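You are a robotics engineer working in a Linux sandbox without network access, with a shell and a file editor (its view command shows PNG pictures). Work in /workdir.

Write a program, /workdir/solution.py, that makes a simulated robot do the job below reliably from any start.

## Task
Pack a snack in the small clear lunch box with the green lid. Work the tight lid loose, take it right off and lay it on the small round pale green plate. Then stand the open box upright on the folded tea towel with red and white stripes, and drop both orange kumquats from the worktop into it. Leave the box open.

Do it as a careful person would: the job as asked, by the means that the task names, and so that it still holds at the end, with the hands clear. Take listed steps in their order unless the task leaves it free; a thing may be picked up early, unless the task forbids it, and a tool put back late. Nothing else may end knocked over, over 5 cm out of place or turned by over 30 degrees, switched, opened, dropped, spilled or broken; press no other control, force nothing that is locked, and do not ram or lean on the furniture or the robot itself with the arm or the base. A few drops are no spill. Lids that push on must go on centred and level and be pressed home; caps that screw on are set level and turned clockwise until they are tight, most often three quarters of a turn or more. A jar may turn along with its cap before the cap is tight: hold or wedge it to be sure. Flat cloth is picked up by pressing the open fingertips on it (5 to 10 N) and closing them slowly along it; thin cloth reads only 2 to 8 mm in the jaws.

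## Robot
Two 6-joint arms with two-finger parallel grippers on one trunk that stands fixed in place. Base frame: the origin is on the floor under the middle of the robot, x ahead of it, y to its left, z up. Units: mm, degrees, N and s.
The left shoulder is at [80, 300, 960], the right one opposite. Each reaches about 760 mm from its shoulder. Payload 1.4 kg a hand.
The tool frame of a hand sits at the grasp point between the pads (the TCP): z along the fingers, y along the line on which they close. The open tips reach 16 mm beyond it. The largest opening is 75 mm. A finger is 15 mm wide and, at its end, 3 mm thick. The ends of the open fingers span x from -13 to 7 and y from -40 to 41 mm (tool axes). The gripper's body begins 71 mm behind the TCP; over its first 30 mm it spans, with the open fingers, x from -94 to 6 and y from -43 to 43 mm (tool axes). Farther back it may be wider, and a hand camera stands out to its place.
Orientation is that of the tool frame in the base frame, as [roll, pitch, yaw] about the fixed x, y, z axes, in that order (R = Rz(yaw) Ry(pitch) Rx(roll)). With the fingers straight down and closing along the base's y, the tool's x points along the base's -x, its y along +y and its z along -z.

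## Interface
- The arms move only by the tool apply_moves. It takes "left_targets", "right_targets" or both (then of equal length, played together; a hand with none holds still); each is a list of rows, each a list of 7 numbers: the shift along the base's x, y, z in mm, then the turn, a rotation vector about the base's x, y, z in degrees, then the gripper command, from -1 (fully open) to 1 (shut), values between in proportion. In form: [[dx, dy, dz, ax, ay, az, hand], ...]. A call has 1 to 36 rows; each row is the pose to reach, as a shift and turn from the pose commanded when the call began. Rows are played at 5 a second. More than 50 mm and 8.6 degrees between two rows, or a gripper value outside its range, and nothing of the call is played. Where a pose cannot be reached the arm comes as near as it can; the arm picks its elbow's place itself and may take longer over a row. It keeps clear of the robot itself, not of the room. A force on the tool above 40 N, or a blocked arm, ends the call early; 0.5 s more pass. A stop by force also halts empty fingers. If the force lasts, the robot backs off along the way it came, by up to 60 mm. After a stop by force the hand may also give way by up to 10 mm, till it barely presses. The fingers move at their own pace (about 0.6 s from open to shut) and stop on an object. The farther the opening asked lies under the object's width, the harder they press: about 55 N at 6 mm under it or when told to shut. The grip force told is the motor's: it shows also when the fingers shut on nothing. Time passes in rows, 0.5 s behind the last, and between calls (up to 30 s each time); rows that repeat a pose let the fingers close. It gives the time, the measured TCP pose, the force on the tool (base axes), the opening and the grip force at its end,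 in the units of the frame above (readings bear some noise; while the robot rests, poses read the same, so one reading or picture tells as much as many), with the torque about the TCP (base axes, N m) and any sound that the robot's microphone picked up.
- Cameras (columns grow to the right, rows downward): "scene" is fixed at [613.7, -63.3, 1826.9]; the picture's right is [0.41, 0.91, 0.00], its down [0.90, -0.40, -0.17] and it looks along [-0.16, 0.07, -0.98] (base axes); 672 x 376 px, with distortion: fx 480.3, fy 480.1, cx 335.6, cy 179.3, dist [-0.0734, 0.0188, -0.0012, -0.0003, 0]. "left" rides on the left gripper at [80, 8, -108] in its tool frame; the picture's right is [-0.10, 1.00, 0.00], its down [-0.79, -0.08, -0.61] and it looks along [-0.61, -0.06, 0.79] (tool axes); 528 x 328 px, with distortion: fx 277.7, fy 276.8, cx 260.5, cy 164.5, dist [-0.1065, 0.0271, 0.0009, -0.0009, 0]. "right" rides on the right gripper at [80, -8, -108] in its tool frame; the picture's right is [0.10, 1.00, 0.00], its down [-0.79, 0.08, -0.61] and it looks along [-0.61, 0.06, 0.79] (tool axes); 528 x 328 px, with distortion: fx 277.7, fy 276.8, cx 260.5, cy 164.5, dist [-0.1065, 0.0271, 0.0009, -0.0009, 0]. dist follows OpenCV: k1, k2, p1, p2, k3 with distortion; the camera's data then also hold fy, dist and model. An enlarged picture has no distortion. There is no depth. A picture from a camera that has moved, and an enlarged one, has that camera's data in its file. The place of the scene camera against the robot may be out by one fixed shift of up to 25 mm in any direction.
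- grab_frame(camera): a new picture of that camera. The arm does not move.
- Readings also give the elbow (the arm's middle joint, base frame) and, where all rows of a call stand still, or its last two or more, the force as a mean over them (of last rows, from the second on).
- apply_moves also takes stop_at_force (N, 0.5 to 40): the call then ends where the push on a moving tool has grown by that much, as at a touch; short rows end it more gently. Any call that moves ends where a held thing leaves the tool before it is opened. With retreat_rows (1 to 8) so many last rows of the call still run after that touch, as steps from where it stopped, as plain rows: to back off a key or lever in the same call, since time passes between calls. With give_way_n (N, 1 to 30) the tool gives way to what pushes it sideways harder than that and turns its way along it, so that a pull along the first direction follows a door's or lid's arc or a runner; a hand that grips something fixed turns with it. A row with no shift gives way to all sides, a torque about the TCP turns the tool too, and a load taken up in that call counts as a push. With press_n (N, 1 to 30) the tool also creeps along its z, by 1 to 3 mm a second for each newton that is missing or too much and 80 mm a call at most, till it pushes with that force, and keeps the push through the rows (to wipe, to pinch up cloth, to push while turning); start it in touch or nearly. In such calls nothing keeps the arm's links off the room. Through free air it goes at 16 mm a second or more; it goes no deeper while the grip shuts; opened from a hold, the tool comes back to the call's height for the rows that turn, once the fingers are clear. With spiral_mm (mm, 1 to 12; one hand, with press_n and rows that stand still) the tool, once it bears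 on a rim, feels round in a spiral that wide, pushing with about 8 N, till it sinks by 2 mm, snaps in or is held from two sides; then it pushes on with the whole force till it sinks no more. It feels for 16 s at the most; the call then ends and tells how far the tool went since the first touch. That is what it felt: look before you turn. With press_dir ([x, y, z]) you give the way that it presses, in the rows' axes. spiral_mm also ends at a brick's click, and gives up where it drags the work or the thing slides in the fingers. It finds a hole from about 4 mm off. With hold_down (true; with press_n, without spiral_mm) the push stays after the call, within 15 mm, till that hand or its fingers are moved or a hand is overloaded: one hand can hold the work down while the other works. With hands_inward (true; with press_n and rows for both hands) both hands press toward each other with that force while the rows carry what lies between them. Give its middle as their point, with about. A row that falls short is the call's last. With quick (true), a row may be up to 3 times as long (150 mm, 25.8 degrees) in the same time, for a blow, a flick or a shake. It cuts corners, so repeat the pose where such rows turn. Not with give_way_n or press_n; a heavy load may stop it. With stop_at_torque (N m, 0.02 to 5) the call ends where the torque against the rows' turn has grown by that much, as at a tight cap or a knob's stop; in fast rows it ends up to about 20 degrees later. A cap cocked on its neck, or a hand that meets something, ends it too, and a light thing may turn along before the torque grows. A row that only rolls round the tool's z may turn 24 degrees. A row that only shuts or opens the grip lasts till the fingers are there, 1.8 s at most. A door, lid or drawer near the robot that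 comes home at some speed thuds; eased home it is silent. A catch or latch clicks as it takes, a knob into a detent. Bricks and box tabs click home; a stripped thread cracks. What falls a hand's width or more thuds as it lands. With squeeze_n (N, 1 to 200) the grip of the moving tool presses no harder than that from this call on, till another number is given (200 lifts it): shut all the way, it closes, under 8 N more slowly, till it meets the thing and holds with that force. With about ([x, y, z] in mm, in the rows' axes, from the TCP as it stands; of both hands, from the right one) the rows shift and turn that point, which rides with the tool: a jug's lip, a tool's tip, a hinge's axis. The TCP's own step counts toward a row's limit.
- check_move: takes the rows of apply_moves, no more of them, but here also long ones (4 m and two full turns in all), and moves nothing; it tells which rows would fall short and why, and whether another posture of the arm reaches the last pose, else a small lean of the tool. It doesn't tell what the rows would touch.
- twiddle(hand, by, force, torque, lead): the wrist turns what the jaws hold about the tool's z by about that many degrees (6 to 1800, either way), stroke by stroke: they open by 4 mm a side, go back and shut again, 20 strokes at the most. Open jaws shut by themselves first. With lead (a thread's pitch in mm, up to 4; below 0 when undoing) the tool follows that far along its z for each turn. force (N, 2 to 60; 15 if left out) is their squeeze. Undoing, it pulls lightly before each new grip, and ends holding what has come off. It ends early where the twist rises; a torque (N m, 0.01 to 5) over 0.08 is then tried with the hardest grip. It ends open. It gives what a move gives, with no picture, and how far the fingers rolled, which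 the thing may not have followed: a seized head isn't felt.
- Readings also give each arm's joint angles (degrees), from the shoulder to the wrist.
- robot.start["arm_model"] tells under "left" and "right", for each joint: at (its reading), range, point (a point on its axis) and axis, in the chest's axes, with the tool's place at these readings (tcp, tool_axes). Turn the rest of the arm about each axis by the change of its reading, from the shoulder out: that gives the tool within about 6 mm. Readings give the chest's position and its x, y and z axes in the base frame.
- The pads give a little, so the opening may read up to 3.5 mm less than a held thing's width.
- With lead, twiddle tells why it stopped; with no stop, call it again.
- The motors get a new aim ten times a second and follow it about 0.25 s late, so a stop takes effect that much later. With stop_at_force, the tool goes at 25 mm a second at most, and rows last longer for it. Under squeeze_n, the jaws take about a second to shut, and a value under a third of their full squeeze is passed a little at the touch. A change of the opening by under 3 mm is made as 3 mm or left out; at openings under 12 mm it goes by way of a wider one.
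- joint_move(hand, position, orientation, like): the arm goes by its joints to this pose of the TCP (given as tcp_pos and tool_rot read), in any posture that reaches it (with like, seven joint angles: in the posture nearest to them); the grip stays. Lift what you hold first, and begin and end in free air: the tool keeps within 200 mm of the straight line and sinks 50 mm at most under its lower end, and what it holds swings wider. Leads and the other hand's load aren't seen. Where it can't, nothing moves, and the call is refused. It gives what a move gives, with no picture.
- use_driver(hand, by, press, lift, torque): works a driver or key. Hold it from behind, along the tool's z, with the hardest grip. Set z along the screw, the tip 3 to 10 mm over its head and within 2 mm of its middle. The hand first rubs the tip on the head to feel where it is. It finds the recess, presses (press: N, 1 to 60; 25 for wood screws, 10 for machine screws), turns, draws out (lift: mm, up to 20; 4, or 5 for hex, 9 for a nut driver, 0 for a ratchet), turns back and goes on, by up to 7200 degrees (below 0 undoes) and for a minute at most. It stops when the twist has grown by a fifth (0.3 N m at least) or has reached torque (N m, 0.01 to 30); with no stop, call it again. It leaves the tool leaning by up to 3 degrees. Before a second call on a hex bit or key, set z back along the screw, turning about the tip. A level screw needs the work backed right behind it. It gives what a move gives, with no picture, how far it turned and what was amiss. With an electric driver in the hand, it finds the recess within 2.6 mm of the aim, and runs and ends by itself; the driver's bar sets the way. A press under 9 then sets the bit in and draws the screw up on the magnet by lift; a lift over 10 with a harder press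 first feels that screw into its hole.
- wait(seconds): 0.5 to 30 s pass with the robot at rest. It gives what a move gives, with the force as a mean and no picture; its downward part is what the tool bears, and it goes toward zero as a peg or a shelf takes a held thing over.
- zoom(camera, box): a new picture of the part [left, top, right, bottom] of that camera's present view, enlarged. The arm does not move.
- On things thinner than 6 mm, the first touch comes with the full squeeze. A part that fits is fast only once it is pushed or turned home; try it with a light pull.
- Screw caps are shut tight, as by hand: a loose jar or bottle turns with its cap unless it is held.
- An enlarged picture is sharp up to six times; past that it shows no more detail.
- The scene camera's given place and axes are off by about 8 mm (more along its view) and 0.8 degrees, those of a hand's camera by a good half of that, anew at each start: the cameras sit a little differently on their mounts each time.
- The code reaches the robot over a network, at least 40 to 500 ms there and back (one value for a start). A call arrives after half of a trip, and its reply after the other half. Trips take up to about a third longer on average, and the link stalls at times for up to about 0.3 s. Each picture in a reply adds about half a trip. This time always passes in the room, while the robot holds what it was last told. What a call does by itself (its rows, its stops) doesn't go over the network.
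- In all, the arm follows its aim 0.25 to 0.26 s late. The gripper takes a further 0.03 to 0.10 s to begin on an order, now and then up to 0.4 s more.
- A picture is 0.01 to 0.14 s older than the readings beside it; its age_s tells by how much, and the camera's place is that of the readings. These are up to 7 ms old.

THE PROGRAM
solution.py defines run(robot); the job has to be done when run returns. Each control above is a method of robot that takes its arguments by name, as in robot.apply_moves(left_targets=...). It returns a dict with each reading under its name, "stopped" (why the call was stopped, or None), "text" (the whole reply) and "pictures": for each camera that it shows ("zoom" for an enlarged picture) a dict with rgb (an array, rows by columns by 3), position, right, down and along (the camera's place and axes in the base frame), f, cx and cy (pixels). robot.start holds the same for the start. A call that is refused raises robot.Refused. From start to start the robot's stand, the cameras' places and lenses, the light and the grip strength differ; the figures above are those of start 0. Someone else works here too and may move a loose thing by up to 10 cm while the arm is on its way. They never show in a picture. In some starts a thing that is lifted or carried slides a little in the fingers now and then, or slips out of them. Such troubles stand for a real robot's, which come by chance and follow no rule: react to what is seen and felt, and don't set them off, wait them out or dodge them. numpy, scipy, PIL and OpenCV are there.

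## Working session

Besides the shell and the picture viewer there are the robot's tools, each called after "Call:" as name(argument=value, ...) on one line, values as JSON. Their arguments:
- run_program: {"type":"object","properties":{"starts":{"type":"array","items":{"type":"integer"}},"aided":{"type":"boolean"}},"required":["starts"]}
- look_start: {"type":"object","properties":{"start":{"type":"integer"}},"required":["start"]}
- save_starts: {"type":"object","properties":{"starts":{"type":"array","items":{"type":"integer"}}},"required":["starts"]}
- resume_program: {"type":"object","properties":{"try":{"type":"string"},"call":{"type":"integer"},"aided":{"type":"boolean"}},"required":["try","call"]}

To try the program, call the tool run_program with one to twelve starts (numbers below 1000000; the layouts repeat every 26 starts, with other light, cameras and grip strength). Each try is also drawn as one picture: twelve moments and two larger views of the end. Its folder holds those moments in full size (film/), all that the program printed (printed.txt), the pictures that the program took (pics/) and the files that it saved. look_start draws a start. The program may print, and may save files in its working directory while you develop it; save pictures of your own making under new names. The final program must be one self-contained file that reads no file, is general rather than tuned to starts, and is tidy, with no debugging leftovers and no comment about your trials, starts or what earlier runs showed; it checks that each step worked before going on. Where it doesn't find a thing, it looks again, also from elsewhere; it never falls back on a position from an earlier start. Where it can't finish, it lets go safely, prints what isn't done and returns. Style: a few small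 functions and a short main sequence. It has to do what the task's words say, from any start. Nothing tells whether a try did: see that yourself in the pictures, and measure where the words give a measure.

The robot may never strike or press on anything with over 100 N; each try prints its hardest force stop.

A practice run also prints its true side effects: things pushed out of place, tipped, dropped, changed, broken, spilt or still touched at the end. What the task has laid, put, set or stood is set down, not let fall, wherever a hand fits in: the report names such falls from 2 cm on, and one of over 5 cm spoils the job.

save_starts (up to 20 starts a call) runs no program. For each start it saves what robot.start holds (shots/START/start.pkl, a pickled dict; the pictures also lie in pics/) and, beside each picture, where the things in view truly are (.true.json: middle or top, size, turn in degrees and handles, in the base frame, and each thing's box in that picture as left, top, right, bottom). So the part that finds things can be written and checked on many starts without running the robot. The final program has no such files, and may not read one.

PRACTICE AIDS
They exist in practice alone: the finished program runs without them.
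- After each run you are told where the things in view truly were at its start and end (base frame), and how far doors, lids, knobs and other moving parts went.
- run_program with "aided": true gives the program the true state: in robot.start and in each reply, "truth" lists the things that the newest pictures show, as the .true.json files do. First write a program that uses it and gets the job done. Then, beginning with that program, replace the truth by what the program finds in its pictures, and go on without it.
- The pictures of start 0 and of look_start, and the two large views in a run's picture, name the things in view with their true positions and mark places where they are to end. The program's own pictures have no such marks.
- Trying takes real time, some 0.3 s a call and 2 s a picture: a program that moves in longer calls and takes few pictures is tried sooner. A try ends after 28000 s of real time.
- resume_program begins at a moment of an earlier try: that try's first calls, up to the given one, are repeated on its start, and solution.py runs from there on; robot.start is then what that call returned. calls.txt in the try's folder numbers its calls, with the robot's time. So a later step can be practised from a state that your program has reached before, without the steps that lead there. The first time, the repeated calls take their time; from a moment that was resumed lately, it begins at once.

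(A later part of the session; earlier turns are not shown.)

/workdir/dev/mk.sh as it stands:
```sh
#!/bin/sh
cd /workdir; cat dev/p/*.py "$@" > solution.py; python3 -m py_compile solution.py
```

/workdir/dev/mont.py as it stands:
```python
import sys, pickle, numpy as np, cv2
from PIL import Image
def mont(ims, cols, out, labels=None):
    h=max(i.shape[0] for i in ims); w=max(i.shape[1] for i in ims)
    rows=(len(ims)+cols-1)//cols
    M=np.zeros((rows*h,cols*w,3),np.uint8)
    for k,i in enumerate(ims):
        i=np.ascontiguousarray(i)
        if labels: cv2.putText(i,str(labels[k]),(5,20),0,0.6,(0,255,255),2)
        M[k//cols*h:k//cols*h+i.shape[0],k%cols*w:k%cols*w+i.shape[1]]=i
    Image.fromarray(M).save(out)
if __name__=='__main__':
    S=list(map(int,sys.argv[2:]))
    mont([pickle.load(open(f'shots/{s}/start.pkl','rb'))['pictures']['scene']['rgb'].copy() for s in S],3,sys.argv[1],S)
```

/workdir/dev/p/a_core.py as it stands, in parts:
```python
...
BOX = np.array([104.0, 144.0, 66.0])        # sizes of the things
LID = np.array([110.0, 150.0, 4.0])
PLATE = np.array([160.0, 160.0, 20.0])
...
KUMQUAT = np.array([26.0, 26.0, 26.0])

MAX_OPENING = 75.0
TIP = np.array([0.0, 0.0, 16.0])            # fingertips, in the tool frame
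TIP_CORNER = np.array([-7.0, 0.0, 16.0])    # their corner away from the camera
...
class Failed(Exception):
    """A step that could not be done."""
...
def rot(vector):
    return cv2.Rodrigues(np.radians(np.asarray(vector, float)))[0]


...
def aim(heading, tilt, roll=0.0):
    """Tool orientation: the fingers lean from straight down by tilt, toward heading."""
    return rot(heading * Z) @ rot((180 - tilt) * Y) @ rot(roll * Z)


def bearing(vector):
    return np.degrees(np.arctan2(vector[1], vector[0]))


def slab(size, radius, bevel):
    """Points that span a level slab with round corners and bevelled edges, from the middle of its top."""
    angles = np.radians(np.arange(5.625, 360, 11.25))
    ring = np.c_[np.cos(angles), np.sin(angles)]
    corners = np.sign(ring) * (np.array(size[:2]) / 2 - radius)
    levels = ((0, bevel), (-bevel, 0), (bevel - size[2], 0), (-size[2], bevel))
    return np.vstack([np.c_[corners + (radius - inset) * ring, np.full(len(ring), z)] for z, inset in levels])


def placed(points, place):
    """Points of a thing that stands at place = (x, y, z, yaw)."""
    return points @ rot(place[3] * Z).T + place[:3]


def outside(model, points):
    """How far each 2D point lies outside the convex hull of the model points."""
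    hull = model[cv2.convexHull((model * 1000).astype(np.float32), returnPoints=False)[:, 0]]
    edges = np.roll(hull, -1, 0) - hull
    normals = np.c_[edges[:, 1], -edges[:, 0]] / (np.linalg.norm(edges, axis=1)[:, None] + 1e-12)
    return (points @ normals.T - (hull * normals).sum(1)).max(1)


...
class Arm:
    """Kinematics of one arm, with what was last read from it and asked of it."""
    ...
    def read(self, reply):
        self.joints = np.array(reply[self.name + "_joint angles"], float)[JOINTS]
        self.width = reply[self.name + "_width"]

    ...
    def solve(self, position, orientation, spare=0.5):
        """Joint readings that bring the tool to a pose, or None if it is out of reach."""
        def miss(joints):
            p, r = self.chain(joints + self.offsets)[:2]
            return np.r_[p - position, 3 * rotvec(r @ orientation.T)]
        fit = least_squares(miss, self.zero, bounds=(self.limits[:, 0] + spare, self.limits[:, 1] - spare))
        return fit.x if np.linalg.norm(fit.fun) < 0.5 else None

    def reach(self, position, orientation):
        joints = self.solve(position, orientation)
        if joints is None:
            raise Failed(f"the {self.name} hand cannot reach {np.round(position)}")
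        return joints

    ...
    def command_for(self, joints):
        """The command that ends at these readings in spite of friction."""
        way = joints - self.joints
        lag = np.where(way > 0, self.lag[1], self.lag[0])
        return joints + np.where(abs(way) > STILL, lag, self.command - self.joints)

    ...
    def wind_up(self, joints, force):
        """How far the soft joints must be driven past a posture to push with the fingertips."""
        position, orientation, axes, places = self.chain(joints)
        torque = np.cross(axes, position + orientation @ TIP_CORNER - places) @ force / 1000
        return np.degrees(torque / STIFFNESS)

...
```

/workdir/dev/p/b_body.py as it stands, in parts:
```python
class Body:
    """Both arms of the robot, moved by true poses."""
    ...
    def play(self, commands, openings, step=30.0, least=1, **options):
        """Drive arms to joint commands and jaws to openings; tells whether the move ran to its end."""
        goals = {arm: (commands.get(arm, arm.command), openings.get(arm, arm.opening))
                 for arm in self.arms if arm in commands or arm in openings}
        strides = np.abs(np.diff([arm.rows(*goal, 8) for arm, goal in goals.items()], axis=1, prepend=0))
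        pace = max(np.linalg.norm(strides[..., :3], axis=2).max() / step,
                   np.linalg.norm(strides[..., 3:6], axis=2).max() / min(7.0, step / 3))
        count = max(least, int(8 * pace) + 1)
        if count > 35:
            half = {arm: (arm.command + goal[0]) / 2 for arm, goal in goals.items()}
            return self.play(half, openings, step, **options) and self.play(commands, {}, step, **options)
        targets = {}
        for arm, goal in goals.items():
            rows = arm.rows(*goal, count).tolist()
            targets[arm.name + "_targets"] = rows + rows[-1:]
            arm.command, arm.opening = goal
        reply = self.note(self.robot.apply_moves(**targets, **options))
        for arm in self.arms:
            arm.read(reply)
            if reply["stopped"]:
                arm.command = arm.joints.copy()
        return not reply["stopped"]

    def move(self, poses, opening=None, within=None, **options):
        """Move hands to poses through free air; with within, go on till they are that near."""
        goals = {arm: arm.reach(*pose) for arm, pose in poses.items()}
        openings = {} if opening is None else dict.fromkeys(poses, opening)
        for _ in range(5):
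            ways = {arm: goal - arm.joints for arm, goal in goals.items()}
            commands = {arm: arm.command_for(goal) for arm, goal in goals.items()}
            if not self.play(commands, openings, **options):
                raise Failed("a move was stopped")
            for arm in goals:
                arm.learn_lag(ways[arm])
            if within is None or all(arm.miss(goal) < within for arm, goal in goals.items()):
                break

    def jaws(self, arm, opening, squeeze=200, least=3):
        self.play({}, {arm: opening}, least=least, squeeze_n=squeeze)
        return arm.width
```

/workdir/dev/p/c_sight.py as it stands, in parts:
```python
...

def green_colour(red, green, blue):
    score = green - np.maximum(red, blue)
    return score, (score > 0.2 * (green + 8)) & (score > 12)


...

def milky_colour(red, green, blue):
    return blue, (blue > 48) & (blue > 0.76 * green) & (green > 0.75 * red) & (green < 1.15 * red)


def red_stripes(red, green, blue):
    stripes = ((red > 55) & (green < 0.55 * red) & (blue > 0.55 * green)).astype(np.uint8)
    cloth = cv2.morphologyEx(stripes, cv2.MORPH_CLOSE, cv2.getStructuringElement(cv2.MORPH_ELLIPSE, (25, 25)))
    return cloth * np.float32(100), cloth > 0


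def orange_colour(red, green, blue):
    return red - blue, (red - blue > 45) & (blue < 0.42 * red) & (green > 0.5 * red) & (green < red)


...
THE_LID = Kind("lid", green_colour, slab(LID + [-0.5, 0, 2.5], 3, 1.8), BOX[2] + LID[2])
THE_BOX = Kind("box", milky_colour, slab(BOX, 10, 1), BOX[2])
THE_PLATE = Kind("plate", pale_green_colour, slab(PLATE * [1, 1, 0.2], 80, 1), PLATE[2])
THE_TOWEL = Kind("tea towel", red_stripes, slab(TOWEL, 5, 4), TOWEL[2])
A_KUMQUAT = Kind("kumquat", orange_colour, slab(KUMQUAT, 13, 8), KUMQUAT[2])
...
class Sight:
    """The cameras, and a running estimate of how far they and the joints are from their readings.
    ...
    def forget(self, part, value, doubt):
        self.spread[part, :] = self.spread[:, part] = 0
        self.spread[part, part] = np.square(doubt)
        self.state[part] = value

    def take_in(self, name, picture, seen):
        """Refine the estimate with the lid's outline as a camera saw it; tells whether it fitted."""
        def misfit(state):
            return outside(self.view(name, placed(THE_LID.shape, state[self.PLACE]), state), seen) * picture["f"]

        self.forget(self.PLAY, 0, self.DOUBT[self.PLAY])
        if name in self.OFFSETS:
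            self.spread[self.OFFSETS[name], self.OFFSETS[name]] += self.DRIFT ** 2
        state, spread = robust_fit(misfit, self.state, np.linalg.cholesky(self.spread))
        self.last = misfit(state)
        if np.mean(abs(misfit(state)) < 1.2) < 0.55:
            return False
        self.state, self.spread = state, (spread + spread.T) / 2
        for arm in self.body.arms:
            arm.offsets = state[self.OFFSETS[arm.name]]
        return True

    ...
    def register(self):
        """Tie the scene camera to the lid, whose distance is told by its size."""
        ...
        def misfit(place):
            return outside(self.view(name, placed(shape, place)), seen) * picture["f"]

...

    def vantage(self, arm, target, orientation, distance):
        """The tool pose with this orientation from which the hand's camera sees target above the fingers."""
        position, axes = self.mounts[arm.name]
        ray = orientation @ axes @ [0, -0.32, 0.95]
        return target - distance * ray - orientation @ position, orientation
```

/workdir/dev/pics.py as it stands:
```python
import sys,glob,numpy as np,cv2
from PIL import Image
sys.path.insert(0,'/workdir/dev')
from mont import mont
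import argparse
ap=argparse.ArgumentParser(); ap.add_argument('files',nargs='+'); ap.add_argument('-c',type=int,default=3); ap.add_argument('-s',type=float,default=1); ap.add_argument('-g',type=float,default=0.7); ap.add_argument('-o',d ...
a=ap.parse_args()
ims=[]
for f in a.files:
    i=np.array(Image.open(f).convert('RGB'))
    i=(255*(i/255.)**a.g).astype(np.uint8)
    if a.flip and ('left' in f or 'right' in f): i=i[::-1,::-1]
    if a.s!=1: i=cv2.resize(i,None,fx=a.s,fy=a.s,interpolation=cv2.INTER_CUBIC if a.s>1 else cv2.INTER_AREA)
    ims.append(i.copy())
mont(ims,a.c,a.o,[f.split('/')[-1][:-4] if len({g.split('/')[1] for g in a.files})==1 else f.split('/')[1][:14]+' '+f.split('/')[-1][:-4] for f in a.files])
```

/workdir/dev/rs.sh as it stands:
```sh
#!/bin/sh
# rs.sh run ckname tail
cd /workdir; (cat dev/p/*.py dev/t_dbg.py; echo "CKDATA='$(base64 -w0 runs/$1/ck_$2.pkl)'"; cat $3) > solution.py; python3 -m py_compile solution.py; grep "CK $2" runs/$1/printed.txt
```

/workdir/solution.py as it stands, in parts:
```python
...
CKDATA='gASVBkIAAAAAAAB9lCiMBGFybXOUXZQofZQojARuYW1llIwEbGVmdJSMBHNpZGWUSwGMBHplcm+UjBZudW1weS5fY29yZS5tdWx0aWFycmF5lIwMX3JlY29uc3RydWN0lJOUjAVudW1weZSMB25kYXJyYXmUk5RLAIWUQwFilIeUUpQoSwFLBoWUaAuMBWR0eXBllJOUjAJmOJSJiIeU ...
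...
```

View /workdir/dev/v.png

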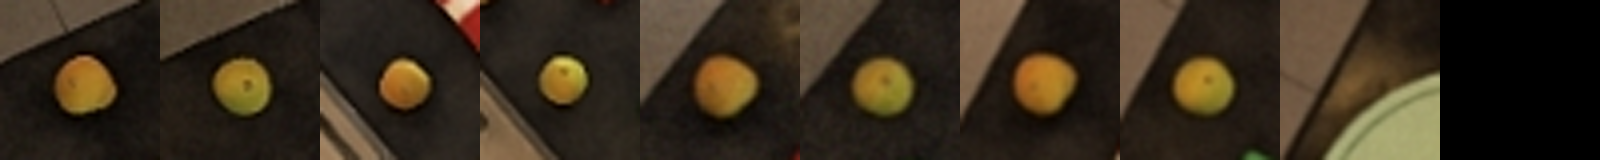

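```bash
cd /workdir && python3 - <<'EOF'
c=open('dev/p/c_sight.py').read()
c=c.replace("return red - blue, (red - blue > 45) & (blue < 0.42 * red) & (green > 0.5 * red) & (green < red)","return red - blue, (red > 65) & (blue < 0.46 * green) & (green > 0.5 * red) & (green < 1.1 * red)")
c=c.replace('''    def vantage(''','''    def follow_lid(self, place):
        self.forget(self.PLACE[[0, 1, 3]], place[[0, 1, 3]], [2.0, 2.0, 1.0])

    def vantage(''')
open('dev/p/c_sight.py','w').write(c)
a=open('dev/p/a_core.py').read()
a=a.replace('''def slab(''','''def apart(one, other):
    return np.linalg.norm(one[:2] - other[:2])


def slab(''')
a=a.replace('''def outside(''','''def tool_at(point, orientation, part=np.zeros(3)):
    """The pose that puts a part of the tool at a point."""
    return point - orientation @ part, orientation


def outside(''')
open('dev/p/a_core.py','w').write(a)
EOF
cat > dev/p/d_open.py <<'EOF'


# ---------------------------------------------------------------- looking about

def rest(body, *arms):
    """Bring hands up and back, out of the scene camera's way."""
    body.move({arm: (np.array([340.0, 310 * arm.side, 1030]), aim(0, 30)) for arm in arms or body.arms})


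def calibrate(body):
    """Look at the lid from several sides with each hand, to learn where the hands truly are."""
    for _ in range(3):
        for arm in body.arms:
            arm.offsets = np.zeros(6)
        sight = Sight(body)
        if not sight.register():
            continue
        good = []
        for arm in body.arms:
            for turn, tilt, roll in ((-25, 65, -90), (0, 55, 0), (25, 55, 0), (15, 70, 90)):
                heading = bearing(sight.lid[:3] - arm.points[0]) - turn * arm.side
                pose = sight.vantage(arm, sight.lid[:3], aim(heading, tilt, roll * arm.side), 280)
                if arm.solve(*pose, spare=3) is not None:
                    body.move({arm: pose}, opening=0)
                    good += [arm] * sight.refine(arm.name)
            rest(body, arm)
        unmoved = any(apart(place, sight.lid) < 4 for place in sight.find(THE_LID))
        if unmoved and min(map(good.count, body.arms)) >= 3:
            return sight
    raise Failed("the box with the green lid was not seen well enough")


def search(body, sight, kind):
    """The place of a thing: from the scene camera, or else from the hands' cameras."""
    places = sight.find(kind)
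    for arm in body.arms:
        for y in (0, 250):
            if not places:
                body.move({arm: (np.array([480.0, y * arm.side, 1130]), aim(0, 70))})
                places = sight.find(kind, arm.name)
                rest(body, arm)
    if not places:
        raise Failed(f"the {kind.name} was not found")
    return places[0]


def seen_near(sight, kind, place, cameras, height=None):
    """Where a thing is that was at a place a moment ago, by the first of these cameras that sees it."""
    for name in cameras:
        places = [found for found in sight.find(kind, name, height) if apart(found, place) < 130]
        if places:
            return min(places, key=lambda found: apart(found, place))
    raise Failed(f"the {kind.name} was lost from sight")


def home_in(sight, kind, place, cameras, approach):
    """Approach a thing and look again, till it is still where it was approached."""
    for _ in range(4):
        approach(place)
        place, before = seen_near(sight, kind, place, cameras), place
        if apart(place, before) < 10:
            return place
    raise Failed(f"the {kind.name} does not stay in place")


# ---------------------------------------------------------------- loosening the lid

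def pry_holds(body, lid):
    """For each hand: a point on the box's end wall just under the lid, the wall's normal, and the tool's orientation.

    The jaws stand upright. Those of the right hand lean a little, so that only the lower finger bears on the wall.
    """
    holds = {}
    for arm, orientation in ((body.left, aim(-58, 72, 90)), (body.right, aim(55, 82, -71.5))):
        point = placed(np.array([24 - BOX[0] / 2, arm.side * BOX[1] / 2, -LID[2] - 11]), lid)
        holds[arm] = point, rot(lid[3] * Z) @ Y * arm.side, rot(lid[3] * Z) @ orientation
    return holds


def stand_off(body, holds, out, up=0.0, **options):
    body.move({arm: tool_at(point + out * normal + up * (Z - 0.4 * X), orientation, TIP_CORNER)
               for arm, (point, normal, orientation) in holds.items()}, opening=0, **options)


def squeeze(body, holds, force):
    """Press the fingertips on the box from both ends."""
    commands = {}
    for arm, (point, normal, orientation) in holds.items():
        joints = arm.reach(*tool_at(point, orientation, TIP_CORNER))
        commands[arm] = arm.command_for(joints + arm.wind_up(joints, -force * normal))
    body.play(commands, {}, step=12)


def loosen_lid(body, sight):
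    """Hold the box between both hands and spread the right jaws under the lid's rim, ever harder, till it pops."""
    sight.follow_lid(home_in(sight, THE_LID, search(body, sight, THE_LID), ["scene"],
                             lambda lid: stand_off(body, pry_holds(body, lid), 30, 55)))
    for arm in body.arms:
        sight.refine(arm.name)
    for force in PRY_FORCES:
        holds = pry_holds(body, sight.lid)
        stand_off(body, holds, 10, within=2.5)
        if apart(seen_near(sight, THE_LID, sight.lid, ["scene"]), sight.lid) > 8:
            raise Failed("the box was moved")
        squeeze(body, holds, 2)
        squeeze(body, holds, force)
        body.play({}, {body.right: 22}, least=6)
        body.play({}, {body.right: 0})
        stand_off(body, holds, 12, step=20)
        sight.follow_lid(seen_near(sight, THE_LID, sight.lid, ["scene"]))
        if "pop" in body.heard:
            return stand_off(body, holds, 30, 55)
    raise Failed("the lid stays tight")


# ---------------------------------------------------------------- moving the lid

def at_lid_edge(lid, depth, up=0.0):
    """The pose with the fingertips so far in over the lid's near edge, jaws upright."""
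    return tool_at(placed(np.array([depth - LID[0] / 2, 0, up - LID[2] / 2]), lid), aim(lid[3], 90, -90), TIP)


def grip(body, arm, force, least, what):
    if body.jaws(arm, 0, force) < least:
        raise Failed(f"the fingers missed the {what}")


def take_lid(body, sight):
    """Pinch the lid's narrow rim, set the lid down again overhanging the box, and take a deep grip there."""
    arm = body.right
    sight.follow_lid(home_in(sight, THE_LID, search(body, sight, THE_LID), ["scene"],
                             lambda lid: body.move({arm: at_lid_edge(lid, -70, 60)}, opening=24)))
    sight.refine(arm.name)
    lid = sight.lid
    body.move({arm: at_lid_edge(lid, -12)}, within=1.5)
    body.move({arm: at_lid_edge(lid, 7)}, step=12)
    grip(body, arm, 25, 1, "lid")
    for depth, up in ((7, 14), (-18, 14), (-18, 2)):
        body.move({arm: at_lid_edge(lid, depth, up)}, step=15)
    body.jaws(arm, 20)
    lid = seen_near(sight, THE_LID, lid, ["scene"])
    body.move({arm: at_lid_edge(lid, 17)}, step=15)
    grip(body, arm, 25, 1, "lid")
    body.move({arm: at_lid_edge(lid, 10, 25)})
    position, orientation = arm.pose()
    lid = seen_near(sight, THE_LID, lid, ["scene"], position[2] + LID[2] / 2 - sight.worktop)
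    return orientation.T @ (placed(-LID[0] / 2 * X - LID[2] / 2 * Z, lid) - position)


def over_plate(plate, edge, slope, pitch, up=0.0, back=0.0):
    """The pose that holds the lid's near edge (a point of the tool) so that the lid slopes down to the plate's far rim."""
    point = plate[:3] + LID[0] / 2 * X + LID[2] / 2 * Z - rot(slope * Y) @ X * LID[0] + up * Z
    return tool_at(point, aim(0, 90 - pitch, -90), edge * [1, 0, 1] + back * Z)


def lay_lid(body, sight):
    """Take the lid off and lay it on the plate: far edge first, then the lower finger dips away under the near edge."""
    arm = body.right
    rest(body, body.left)
    plate = search(body, sight, THE_PLATE)
    edge = take_lid(body, sight)
    plate = seen_near(sight, THE_PLATE, plate, ["scene"])
    body.move({arm: over_plate(plate, edge, 10, 0, 55)})
    body.move({arm: over_plate(plate, edge, 10, 10, 20)})
    body.move({arm: over_plate(plate, edge, 10, 10)}, step=15)
    body.jaws(arm, 16)
    body.move({arm: over_plate(plate, edge, 0, 30, 8, 6)}, opening=24, step=15)
    body.move({arm: over_plate(plate, edge, 0, 30, 10, 45)}, step=15)
    rest(body, arm)
    if apart(seen_near(sight, THE_LID, plate, ["scene"], PLATE[2] + LID[2]), plate) > 30:
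        raise Failed("the lid does not lie well on the plate")


# ---------------------------------------------------------------- the box and the kumquats

def at_box_wall(arm, box, tilt, up=0.0):
    """The pose with the fingers astride the box's end wall on this arm's side."""
    return placed(np.array([0, arm.side * (BOX[1] / 2 - 1), up - 13]), box), aim(box[3], tilt)


def reachable(arm, poses):
    return all(arm.solve(*pose, spare=2) is not None for pose in poses)


def squared(towel):
    """The place of the box when it stands in the middle of the towel, square with it."""
    return np.r_[towel[:2], towel[2] + BOX[2], (towel[3] + 45) % 90 - 45]


def stand_box(body, sight):
    """Carry the open box by an end wall and stand it on the towel."""
    box, towel = search(body, sight, THE_BOX), search(body, sight, THE_TOWEL)
    arm, tilt = next(((arm, tilt) for tilt in range(45, 66, 5) for arm in body.arms if reachable(
        arm, [at_box_wall(arm, place, tilt, up) for place in (box, squared(towel)) for up in (0, 50)])), (None, None))
    if arm is None:
        raise Failed("no hand reaches both the box and the towel")
    box = home_in(sight, THE_BOX, box, [arm.name, "scene"],
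                  lambda place: body.move({arm: at_box_wall(arm, place, tilt, 50)}, opening=36, within=3))
    body.move({arm: at_box_wall(arm, box, tilt)}, step=15, within=3)
    grip(body, arm, 25, 0.3, "box")
    body.move({arm: at_box_wall(arm, box, tilt, 40)})
    goal = squared(seen_near(sight, THE_TOWEL, towel, ["scene"]))
    body.move({arm: at_box_wall(arm, goal, tilt, 23)}, within=3)
    body.move({arm: at_box_wall(arm, goal, tilt, -1)}, step=10)
    body.jaws(arm, 30)
    body.move({arm: at_box_wall(arm, goal, tilt, 50)})
    rest(body, arm)
    return goal


def pack_kumquat(body, sight, kumquat, box):
    arm = body.left
    pinch = np.array([-1.0, 0, 9.5])

    def above(place, up):
        return tool_at(place[:3] + (up - KUMQUAT[2] / 2) * Z, aim(0.6 * bearing(place[:3] - arm.points[0]), 40), pinch)

    def inside(tilt, up):
        low = max(KUMQUAT[2] - BOX[2], 22 - 72 / np.tan(np.radians(tilt)))
        return tool_at(placed(np.array([24, 0, low + up]), box), aim(box[3], tilt), pinch)

    kumquat = home_in(sight, A_KUMQUAT, kumquat, [arm.name, "scene"],
                      lambda place: body.move({arm: above(place, 45)}, opening=56, within=3))
    body.move({arm: above(kumquat, 0)}, step=15, within=2)
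    grip(body, arm, 5, 15, "kumquat")
    body.move({arm: above(kumquat, 115)})
    tilt = next((tilt for tilt in range(45, 71, 5) if reachable(arm, [inside(tilt, 0), inside(tilt, 65)])), 70)
    body.move({arm: inside(tilt, 65)})
    body.move({arm: inside(tilt, 0)}, step=15)
    body.jaws(arm, 45)
    body.move({arm: inside(tilt, 65)})
    rest(body, arm)


def pack_kumquats(body, sight, box):
    for _ in range(2):
        loose = [place for place in sight.find(A_KUMQUAT) if apart(place, box) > 75]
        pack_kumquat(body, sight, min(loose, key=lambda place: abs(place[1] - box[1])), box)
EOF
python3 - <<'EOF'
b=open('/workdir/dev/p/b_body.py').read()
b=b.replace('''"""Drive arms to joint commands and jaws to openings; tells whether the move ran to its end."""''','''"""Drive arms to joint commands and jaws to openings."""''')
b=b.replace('''            return self.play(half, openings, step, **options) and self.play(commands, {}, step, **options)''','''            self.play(half, openings, step, **options)
            return self.play(commands, {}, step, **options)''')
b=b.replace('''        return not reply["stopped"]''','''        if reply["stopped"]:
            raise Failed(f"a move was stopped: {reply['stopped']}")''')
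b=b.replace('''            if not self.play(commands, openings, **options):
                raise Failed("a move was stopped")
''','''            self.play(commands, openings, **options)
''')
open('/workdir/dev/p/b_body.py','w').write(b)
a=open('/workdir/dev/p/a_core.py').read()
a=a.replace('''MAX_OPENING = 75.0
''','''PRY_FORCES = 9, 12, 15, 18, 21, 24

MAX_OPENING = 75.0
''')
open('/workdir/dev/p/a_core.py','w').write(a)
EOF
cat > dev/t_dbg.py <<'EOF'


np.set_printoptions(precision=1,suppress=True,linewidth=200)
import pickle,base64,sys
TRUTH={}
VERBOSE=[1]
def _who(n=2):
    f=sys._getframe(n); o=[]
    while f and len(o)<3:
        nm=f.f_code.co_name
        if nm not in ('play','move','g','note','<lambda>','<module>','run','grab','find','_who','jaws'): o.append('%s:%d'%(nm,f.f_lineno))
        f=f.f_back
    return '<'.join(o[:2])
def _truth(r):
    ks=[]
    for t in r.get('truth',[]) or []:
        if 'centre' not in t or 'drawer' in t['name'] or 'door' in t['name']: continue
        n=t['name']
        if n=='kumquat': n='kum%d'%(t['size'][0]>26.5) if False else 'kum%d'%len(ks); ks.append(1)
        if n.startswith('kum') and sum(x['name']=='kumquat' for x in r['truth'])<2:
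            n=min(('kum0','kum1'),key=lambda k:np.linalg.norm(np.subtract(TRUTH.get(k,t)['centre'],t['centre'])))
        if n=='tumbler': continue
        o=TRUTH.get(n); TRUTH[n]=t
        if o and (np.abs(np.subtract(o['centre'],t['centre'])).max()>1.5 or abs(o['tilt']-t['tilt'])>2):
            print('      T %s %s y%.0f t%.0f'%(n,[int(x) for x in t['centre']],t['yaw']+90,t['tilt']))
class Counted:
    def __init__(s,r,n=0): s.r=r; s.n=n; s.start=r.start; s.Refused=r.Refused; _truth(r.start)
    def __getattr__(s,k):
        f=getattr(s.r,k)
        def g(**kw):
            s.n+=1; r=f(**kw); s.reply=r
            h=[l for l in r['text'].splitlines() if l.startswith('heard')]
            if h or r['stopped']: print('   !!',s.n,h,r['stopped'],r.get('time'),_who())
            _truth(r)
            return r
        return g
_play=Body.play
def play(self,commands,openings,*a,**k):
    try: _play(self,commands,openings,*a,**k)
    finally:
        r=self.robot.reply; w=_who()
        if VERBOSE[0] and not w.startswith(('rest','calib')):
            print(self.robot.n,'%.0fs'%r['time'],w,' | '.join('%s %s w%.1f F%s'%(a.name[0],a.pose()[0]+a.pose()[1]@TIP,a.width,np.round(r[a.name+'_wrist_force']).astype(int)) for a in self.arms if a in commands or a in openings))
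Body.play=play
_find=Sight.find
def find(self,kind,name='scene',height=None):
    self.last=(0,0); f=_find(self,kind,name,height)
    print(self.body.robot.n,'  see',kind.name,name,*f,np.round(self.last,2).tolist())
    return f
Sight.find=find
_refine=Sight.refine
def refine(self,name):
    ok=_refine(self,name)
    if not ok or not _who().startswith('calib'): print(self.body.robot.n,'  refine',name,ok,self.lid)
    return ok
Sight.refine=refine
def ck(name,body,sight,**extra):
    d=dict(arms=[dict(a.__dict__) for a in body.arms],body={k:v for k,v in body.__dict__.items() if k not in('arms','left','right','robot')},sight={k:v for k,v in sight.__dict__.items() if k!='body'},extra=extra,n=body.robot.n)
    pickle.dump(d,open('ck_%s.pkl'%name,'wb')); print('CK',name,'call',body.robot.n)
def restore(robot):
    d=pickle.loads(base64.b64decode(CKDATA))
    body=Body.__new__(Body); body.robot=Counted(robot,d['n']); body.__dict__.update(d.get('body',{'heard':d.get('heard')})); body.arms=[]
    for x in d['arms']:
        a=Arm.__new__(Arm); a.__dict__.update(x); body.arms.append(a)
    body.left,body.right=body.arms
    sight=Sight.__new__(Sight); sight.front=498; sight.__dict__.update(d['sight']); sight.body=body
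    return body,sight,d['extra']
def zoom_tip(body,cam):
    body.robot.zoom(camera=cam,box=[200,85,330,175])
EOF
sed -i 's/        self.last = misfit(state)\n//' dev/p/c_sight.py; python3 - <<'EOF'
c=open('/workdir/dev/p/c_sight.py').read()
c=c.replace("        self.last = misfit(state)\n","")
open('/workdir/dev/p/c_sight.py','w').write(c)
EOF
cat > dev/t6.py <<'EOF'
def run(robot):
    body,sight,_=restore(robot)
    lay_lid(body,sight); ck('laid',body,sight)
    box=stand_box(body,sight); ck('stood',body,sight,box=box)
    sight.find(THE_BOX,height=83)
    pack_kumquats(body,sight,box)
    sight.find(A_KUMQUAT,height=46)
EOF
dev/rs.sh 021_start0 loose dev/t6.py
```

```text
CK loose call 53
```

Call:
resume_program(try="runs/021_start0", call=53, aided=true)

```text
start 0: the program crashed; ended at 186 s after 55 calls; force stops 0; side effects: table kumquat is still touched; picture: runs/023_start0/film.png
truly, at the start (base frame, mm): food box middle [620.0, -130.0, 903.0], turned -90.0 degrees; folded tea towel middle [660.0, 70.0, 878.0], turned -90.0 degrees; kumquat middle [530.0, -30.0, 883.0], turned -90.0 degrees; kumquat middle [529.0, 50.0, 883.0], turned -90.0 degrees; small plate middle [600.0, -330.0, 880.0], turned -90.0 degrees; food box lid middle [620.0, -130.0, 938.0], turned -90.0 degrees; peninsula top drawer middle [737.0, 118.0, 708.0], slid to 0.0 (shut 0.0, open 450.0); tumbler middle [845.0, 300.0, 925.0], turned -90.0 degrees
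truly, at the end (base frame, mm): food box middle [658.0, 74.0, 920.0], turned -89.0 degrees; folded tea towel middle [662.0, 71.0, 878.0], turned -90.0 degrees; kumquat middle [530.0, -30.0, 883.0], turned -90.0 degrees; kumquat middle [681.0, 71.0, 928.0], turned -80.0 degrees; tumbler middle [835.0, 180.0, 925.0], turned -90.0 degrees; peninsula top drawer middle [737.0, 118.0, 708.0], slid to 0.0 (shut 0.0, open 450.0); tumbler middle [845.0, 300.0, 925.0], turned -90.0 degrees; food box lid middle [602.0, -330.0, 892.0], turned -90.0 degrees; small plate middle [600.0, -330.0, 880.0], turned -90.0 degrees; lotus seeds jar middle [960.0, -70.0, 918.0], turned -90.0 degrees; lotus seeds jar lid middle [960.0, -70.0, 963.0], turned -90.0 degrees; iced tea jug middle [1013.0, 310.0, 935.0], turned 110.0 degrees; sponge middle [880.0, 430.0, 886.0]; peninsula middle drawer middle [735.0, 118.0, 519.0], slid to 0.0 (shut 0.0, open 450.0); rice bowl middle [822.0, -350.0, 897.0], turned -90.0 degrees
truly, parts that move: peninsula top drawer slides from 0 (shut) to 450 (open) mm: 0 at the start, 0 to 0 on the way, 0 at the end; peninsula middle drawer slides from 0 (shut) to 450 (open) mm: 0 at the start, 0 to 0 on the way, 0 at the end
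5 F[-3 -2 -2]
CK stood call 97
98   see box scene [0.37, 1.01]
99   see kumquat scene [527.5  46.1 895.2  -8.6] [527.3 -34.5 895.2 -91.8] [1.0, 0.89]
100 171s home_in:527<pack_kumquat:690 l [526.9  44.1 918.1] w55.4 F[-4  4  0]
101 172s home_in:527<pack_kumquat:690 l [532.4  45.1 921. ] w55.4 F[ 2 -1 -1]
102   see kumquat left [529.4  49.1 895.2  57.7] [528.8 -33.2 895.2  44.3] [1.0, 0.94]
103 174s pack_kumquat:692<pack_kumquats:706 l [532.4  46.2 877.9] w55.4 F[0 0 1]
104 176s pack_kumquat:692<pack_kumquats:706 l [533.1  49.9 877.2] w55.4 F[ 0 -1  2]
      T kum1 [531, 54, 883] y-5 t5
105 179s grip:592<pack_kumquat:693 l [532.2  49.5 876.5] w25.4 F[0 0 1]
      T kum1 [529, 56, 992] y-4 t5
106 181s pack_kumquat:694<pack_kumquats:706 l [531.   49.1 986. ] w25.4 F[-3  4 -4]
      T kum1 [681, 66, 1000] y9 t22
107 183s pack_kumquat:696<pack_kumquats:706 l [687.4  62.  996.4] w25.4 F[-9  4 -2]
      T kum1 [681, 71, 928] y10 t21
108 185s pack_kumquat:697<pack_kumquats:706 l [687.4  62.  996.4] w25.4 F[ 5 -2  0]
Traceback (most recent call last):
  File "solution.py", line 782, in run
    pack_kumquats(body,sight,box)
    ~~~~~~~~~~~~~^^^^^^^^^^^^^^^^
  File "solution.py", line 706, in pack_kumquats
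    pack_kumquat(body, sight, min(loose, key=lambda place: abs(place[1] - box[1])), box)
    ~~~~~~~~~~~~^^^^^^^^^^^^^^^^^^^^^^^^^^^^^^^^^^^^^^^^^^^^^^^^^^^^^^^^^^^^^^^^^^^^^^^^
  File "solution.py", line 697, in pack_kumquat
    body.move({arm: inside(tilt, 0)}, step=15)
    ~~~~~~~~~^^^^^^^^^^^^^^^^^^^^^^^^^^^^^^^^^
  File "solution.py", line 227, in move
    self.play(commands, openings, **options)
    ~~~~~~~~~^^^^^^^^^^^^^^^^^^^^^^^^^^^^^^^
  File "solution.py", line 745, in play
    try: _play(self,commands,openings,*a,**k)
         ~~~~~^^^^^^^^^^^^^^^^^^^^^^^^^^^^^^^
  File "solution.py", line 212, in play
    reply = self.note(self.robot.apply_moves(**targets, **options))
                      ~~~~~~~~~~~~~~~~~~~~~~^^^^^^^^^^^^^^^^^^^^^^
  File "solution.py", line 740, in g
    _truth(r)
    ~~~~~~^^^
  File "solution.py", line 730, in _truth
    if o and (np.abs(np.subtract(o['centre'],t['centre'])).max()>1.5 or abs(o['tilt']-t['tilt'])>2):
                                                                            ~^^^^^^^^
KeyError: 'tilt'
```

```bash
cd /workdir && head -62 runs/023_start0/printed.txt | cut -c1-150; sed -i "s/        if n=='tumbler': continue/        if n=='tumbler' or 'tilt' not in t: continue/" dev/t_dbg.py
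```

```text
55   see plate scene [ 596.4 -335.7  889.3  -28.7] [0.74, 0.89]
56   see lid scene [ 621.8 -138.7  939.3   -2.2] [1.0, 1.01]
57 104s home_in:527<take_lid:599 r [ 496.3 -133.8  994.5] w24.5 F[ 3  0 -1]
58   see lid scene [ 621.9 -138.7  939.3   -2.3] [1.0, 1.01]
59   refine right True [ 623.3 -137.5  939.2   -3.2]
60 106s take_lid:603<lay_lid:629 r [ 557.  -134.6  938.3] w24.5 F[-3 -1  2]
61 108s take_lid:603<lay_lid:629 r [ 557.  -133.9  938.1] w24.5 F[-2 -3  2]
      T food box [629, -135, 903] y-2 t0
      T food box lid [629, -135, 939] y-2 t0
62 109s take_lid:604<lay_lid:629 r [ 574.1 -133.8  938.5] w24.5 F[-3 -1  1]
63 111s grip:592<take_lid:605 r [ 574.4 -134.4  939.2] w2.9 F[-2 -1  0]
      T food box lid [631, -137, 943] y-2 t1
64 112s take_lid:607<lay_lid:629 r [ 576.  -135.3  945.2] w2.9 F[ 0  1 -2]
      T food box lid [607, -137, 949] y-2 t1
65 114s take_lid:607<lay_lid:629 r [ 551.3 -132.6  950.5] w2.9 F[ 4  2 -3]
      T food box lid [604, -139, 939] y-2 t1
66 115s take_lid:607<lay_lid:629 r [ 548.3 -135.7  938.3] w2.9 F[-1  0  3]
67 117s take_lid:608<lay_lid:629 r [ 548.3 -135.4  938.1] w20.2 F[ 0 -1  3]
68   see lid scene [ 600.9 -145.2  939.2   -2.8] [1.0, 1.0]
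69 119s take_lid:610<lay_lid:629 r [ 563.6 -142.9  937.8] w20.2 F[ 0  1 -1]
70 121s grip:592<take_lid:611 r [ 564.1 -142.8  939.1] w3.1 F[-1 -1  2]
      T food box lid [597, -143, 962] y-2 t1
71 123s take_lid:612<lay_lid:629 r [ 555.4 -144.3  962.9] w3.1 F[ 3  1 -3]
72   see lid scene [ 593.6 -148.3  964.9   -2.9] [0.93, 0.99]
73   see plate scene [ 594.2 -337.   889.2    9.5] [1.0, 1.01]
      T food box lid [601, -330, 964] y0 t1
74 126s lay_lid:631<_run_code:88 r [ 557.  -335.8  964.1] w3.1 F[ 5  1 -6]
      T food box lid [597, -329, 916] y0 t11
75 128s lay_lid:632<_run_code:88 r [ 553.8 -335.1  924.4] w3.1 F[-1  0 -4]
      T food box lid [601, -330, 903] y0 t10
76 129s lay_lid:633<_run_code:88 r [ 557.5 -336.5  908.4] w3.1 F[-2  1  3]
      T food box lid [602, -331, 899] y1 t8
77 131s lay_lid:634<_run_code:88 r [ 558.9 -337.5  909.2] w16.3 F[0 1 0]
      T food box lid [602, -330, 892] y0 t0
78 133s lay_lid:635<_run_code:88 r [ 550.6 -333.7  896.4] w24.5 F[ 0 -1 -2]
79 134s lay_lid:636<_run_code:88 r [ 515.4 -336.8  915.9] w24.5 F[ 3  1 -1]
81   see lid scene [ 596.5 -337.6  893.2   -0.6] [1.0, 1.0]
CK laid call 81
82   see box scene [ 626.2 -141.9  935.2   -2.9] [0.78, 1.01]
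83   see tea towel scene [659.1  65.8 886.2 -90.1] [0.75, 0.94]
84 143s home_in:527<stand_box:665 r [ 639.1 -212.6  966.8] w36.5 F[-5 -2 -1]
85 144s home_in:527<stand_box:665 r [ 635.1 -213.4  960.6] w36.5 F[3 1 2]
86 146s home_in:527<stand_box:665 r [ 636.5 -213.4  962.5] w36.5 F[2 0 0]
87   see box right [0, 0]
88   see box scene [ 626.9 -141.7  935.2   -2.7] [0.67, 0.95]
89 148s stand_box:667<_run_code:88 r [ 638.2 -214.6  915.2] w36.5 F[-1  0  1]
90 152s grip:592<stand_box:668 r [ 638.1 -213.7  914.7] w2.4 F[-1  0  2]
      T food box [626, -136, 932] y-2 t2
91 153s stand_box:669<_run_code:88 r [ 635.  -215.1  944.6] w2.4 F[ 0  0 -2]
92   see tea towel scene [659.6  64.5 886.2 -90.2] [0.79, 0.97]
      T food box [658, 74, 941] y1 t0
93 156s stand_box:671<_run_code:88 r [672.4  -4.  954.9] w2.4 F[-7 -6 -1]
      T food box [658, 74, 921] y1 t1
      T folded tea towel [662, 71, 878] y0 t0
94 158s stand_box:672<_run_code:88 r [673.4  -6.1 934.6] w2.4 F[0 1 0]
95 160s stand_box:673<_run_code:88 r [672.9  -6.5 934.1] w30.5 F[2 2 0]
96 161s stand_box:674<_run_code:88 r [673.6  -5.9 977.6] w30.5 F[-3 -2 -2]
CK stood call 97
98   see box scene [0.37, 1.01]
99   see kumquat scene [527.5  46.1 895.2  -8.6] [527.3 -34.5 895.2 -91.8] [1.0, 0.89]
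100 171s home_in:527<pack_kumquat:690 l [526.9  44.1 918.1] w55.4 F[-4  4  0]
101 172s home_in:527<pack_kumquat:690 l [532.4  45.1 921. ] w55.4 F[ 2 -1 -1]
```

```bash
cd /workdir && python3 dev/pics.py -c 3 -g 0.7 -s 0.8 $(ls runs/023_start0/pics/*.png | tail -6)
```

```text
(no output)
```

View /workdir/dev/v.png

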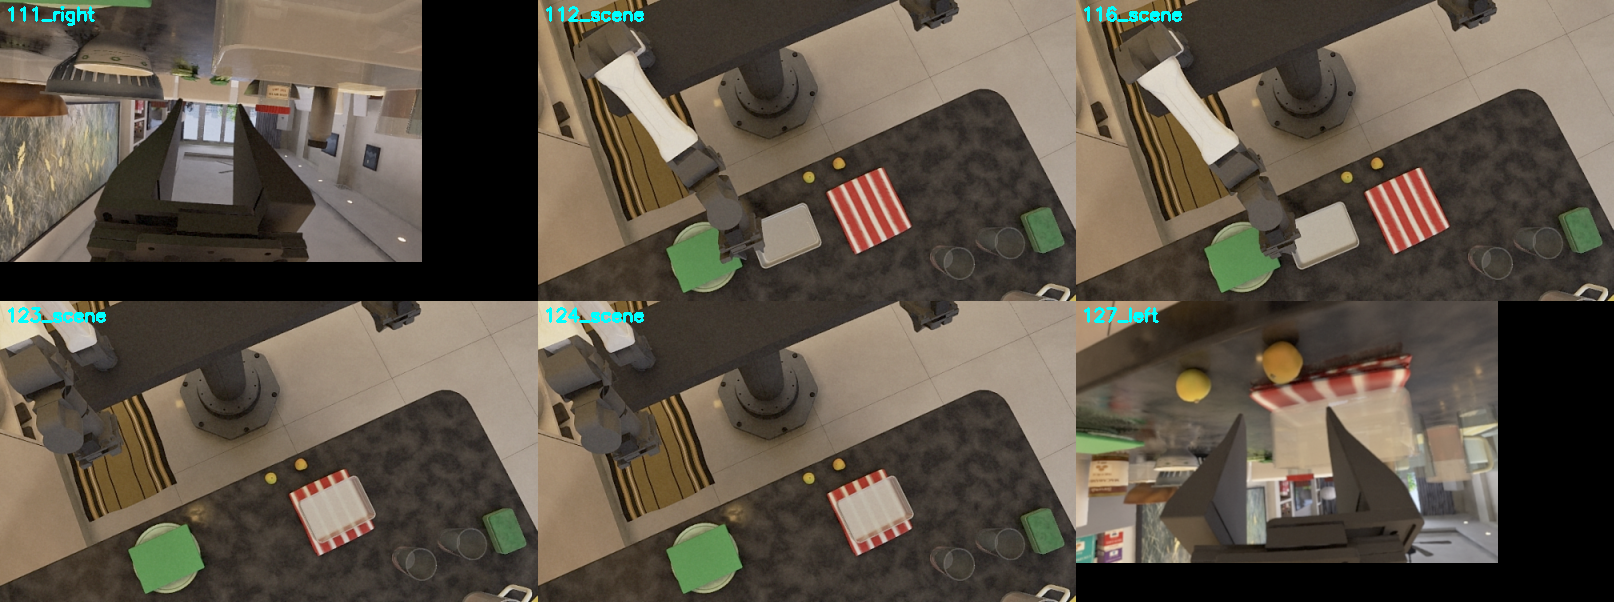

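```bash
cd /workdir && python3 - <<'EOF'
c=open('dev/p/c_sight.py').read()
old=c[c.index('def milky_colour('):c.index('def orange_colour(')]
c=c.replace(old,'''def milky_colour(red, green, blue):
    grey = (blue > 48) & (blue > 0.74 * green) & (green > 0.72 * red) & (green < 1.15 * red)
    return tidied(grey, cv2.MORPH_OPEN, 13)


def red_stripes(red, green, blue):
    return tidied((red > 55) & (green < 0.55 * red) & (blue > 0.55 * green), cv2.MORPH_CLOSE, 25)


''')
c=c.replace('''def green_colour(''','''def tidied(mask, operation, size):
    mask = cv2.morphologyEx(mask.astype(np.uint8), operation, cv2.getStructuringElement(cv2.MORPH_ELLIPSE, (size, size)))
    return mask * np.float32(100), mask > 0


def green_colour(''')
open('dev/p/c_sight.py','w').write(c)
d=open('dev/p/d_open.py').read()
d=d.replace('''box = home_in(sight, THE_BOX, box, [arm.name, "scene"],''','''box = home_in(sight, THE_BOX, box, ["scene"],''')
d=d.replace("at_box_wall(arm, box, tilt, 40)","at_box_wall(arm, box, tilt, 48)")
open('dev/p/d_open.py','w').write(d)
EOF
cat > dev/t7.py <<'EOF'
def run(robot):
    body=Body(Counted(robot)); rest(body); sight=calibrate(body); ck('cal',body,sight); print(sight.lid,sight.front)
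    loosen_lid(body,sight); ck('loose',body,sight)
    lay_lid(body,sight); ck('laid',body,sight)
    box=stand_box(body,sight); ck('stood',body,sight,box=box)
    sight.find(THE_BOX,height=83)
    pack_kumquats(body,sight,box)
    sight.find(A_KUMQUAT,height=46); sight.find(THE_BOX,height=83)
_run=run
def run(robot):
    import io,contextlib,traceback
    log=io.StringIO()
    with contextlib.redirect_stdout(log):
        try: _run(robot)
        except Exception as e: print('!! EXC',repr(e),[ '%s:%d'%(f.name,f.lineno) for f in traceback.extract_tb(e.__traceback__)][2:])
    open('log.txt','w').write(log.getvalue())
    print('\n'.join(l[:200] for l in log.getvalue().splitlines() if '!!' in l))
EOF
dev/mk.sh dev/t_dbg.py dev/t7.py
```

```text
(no output)
```

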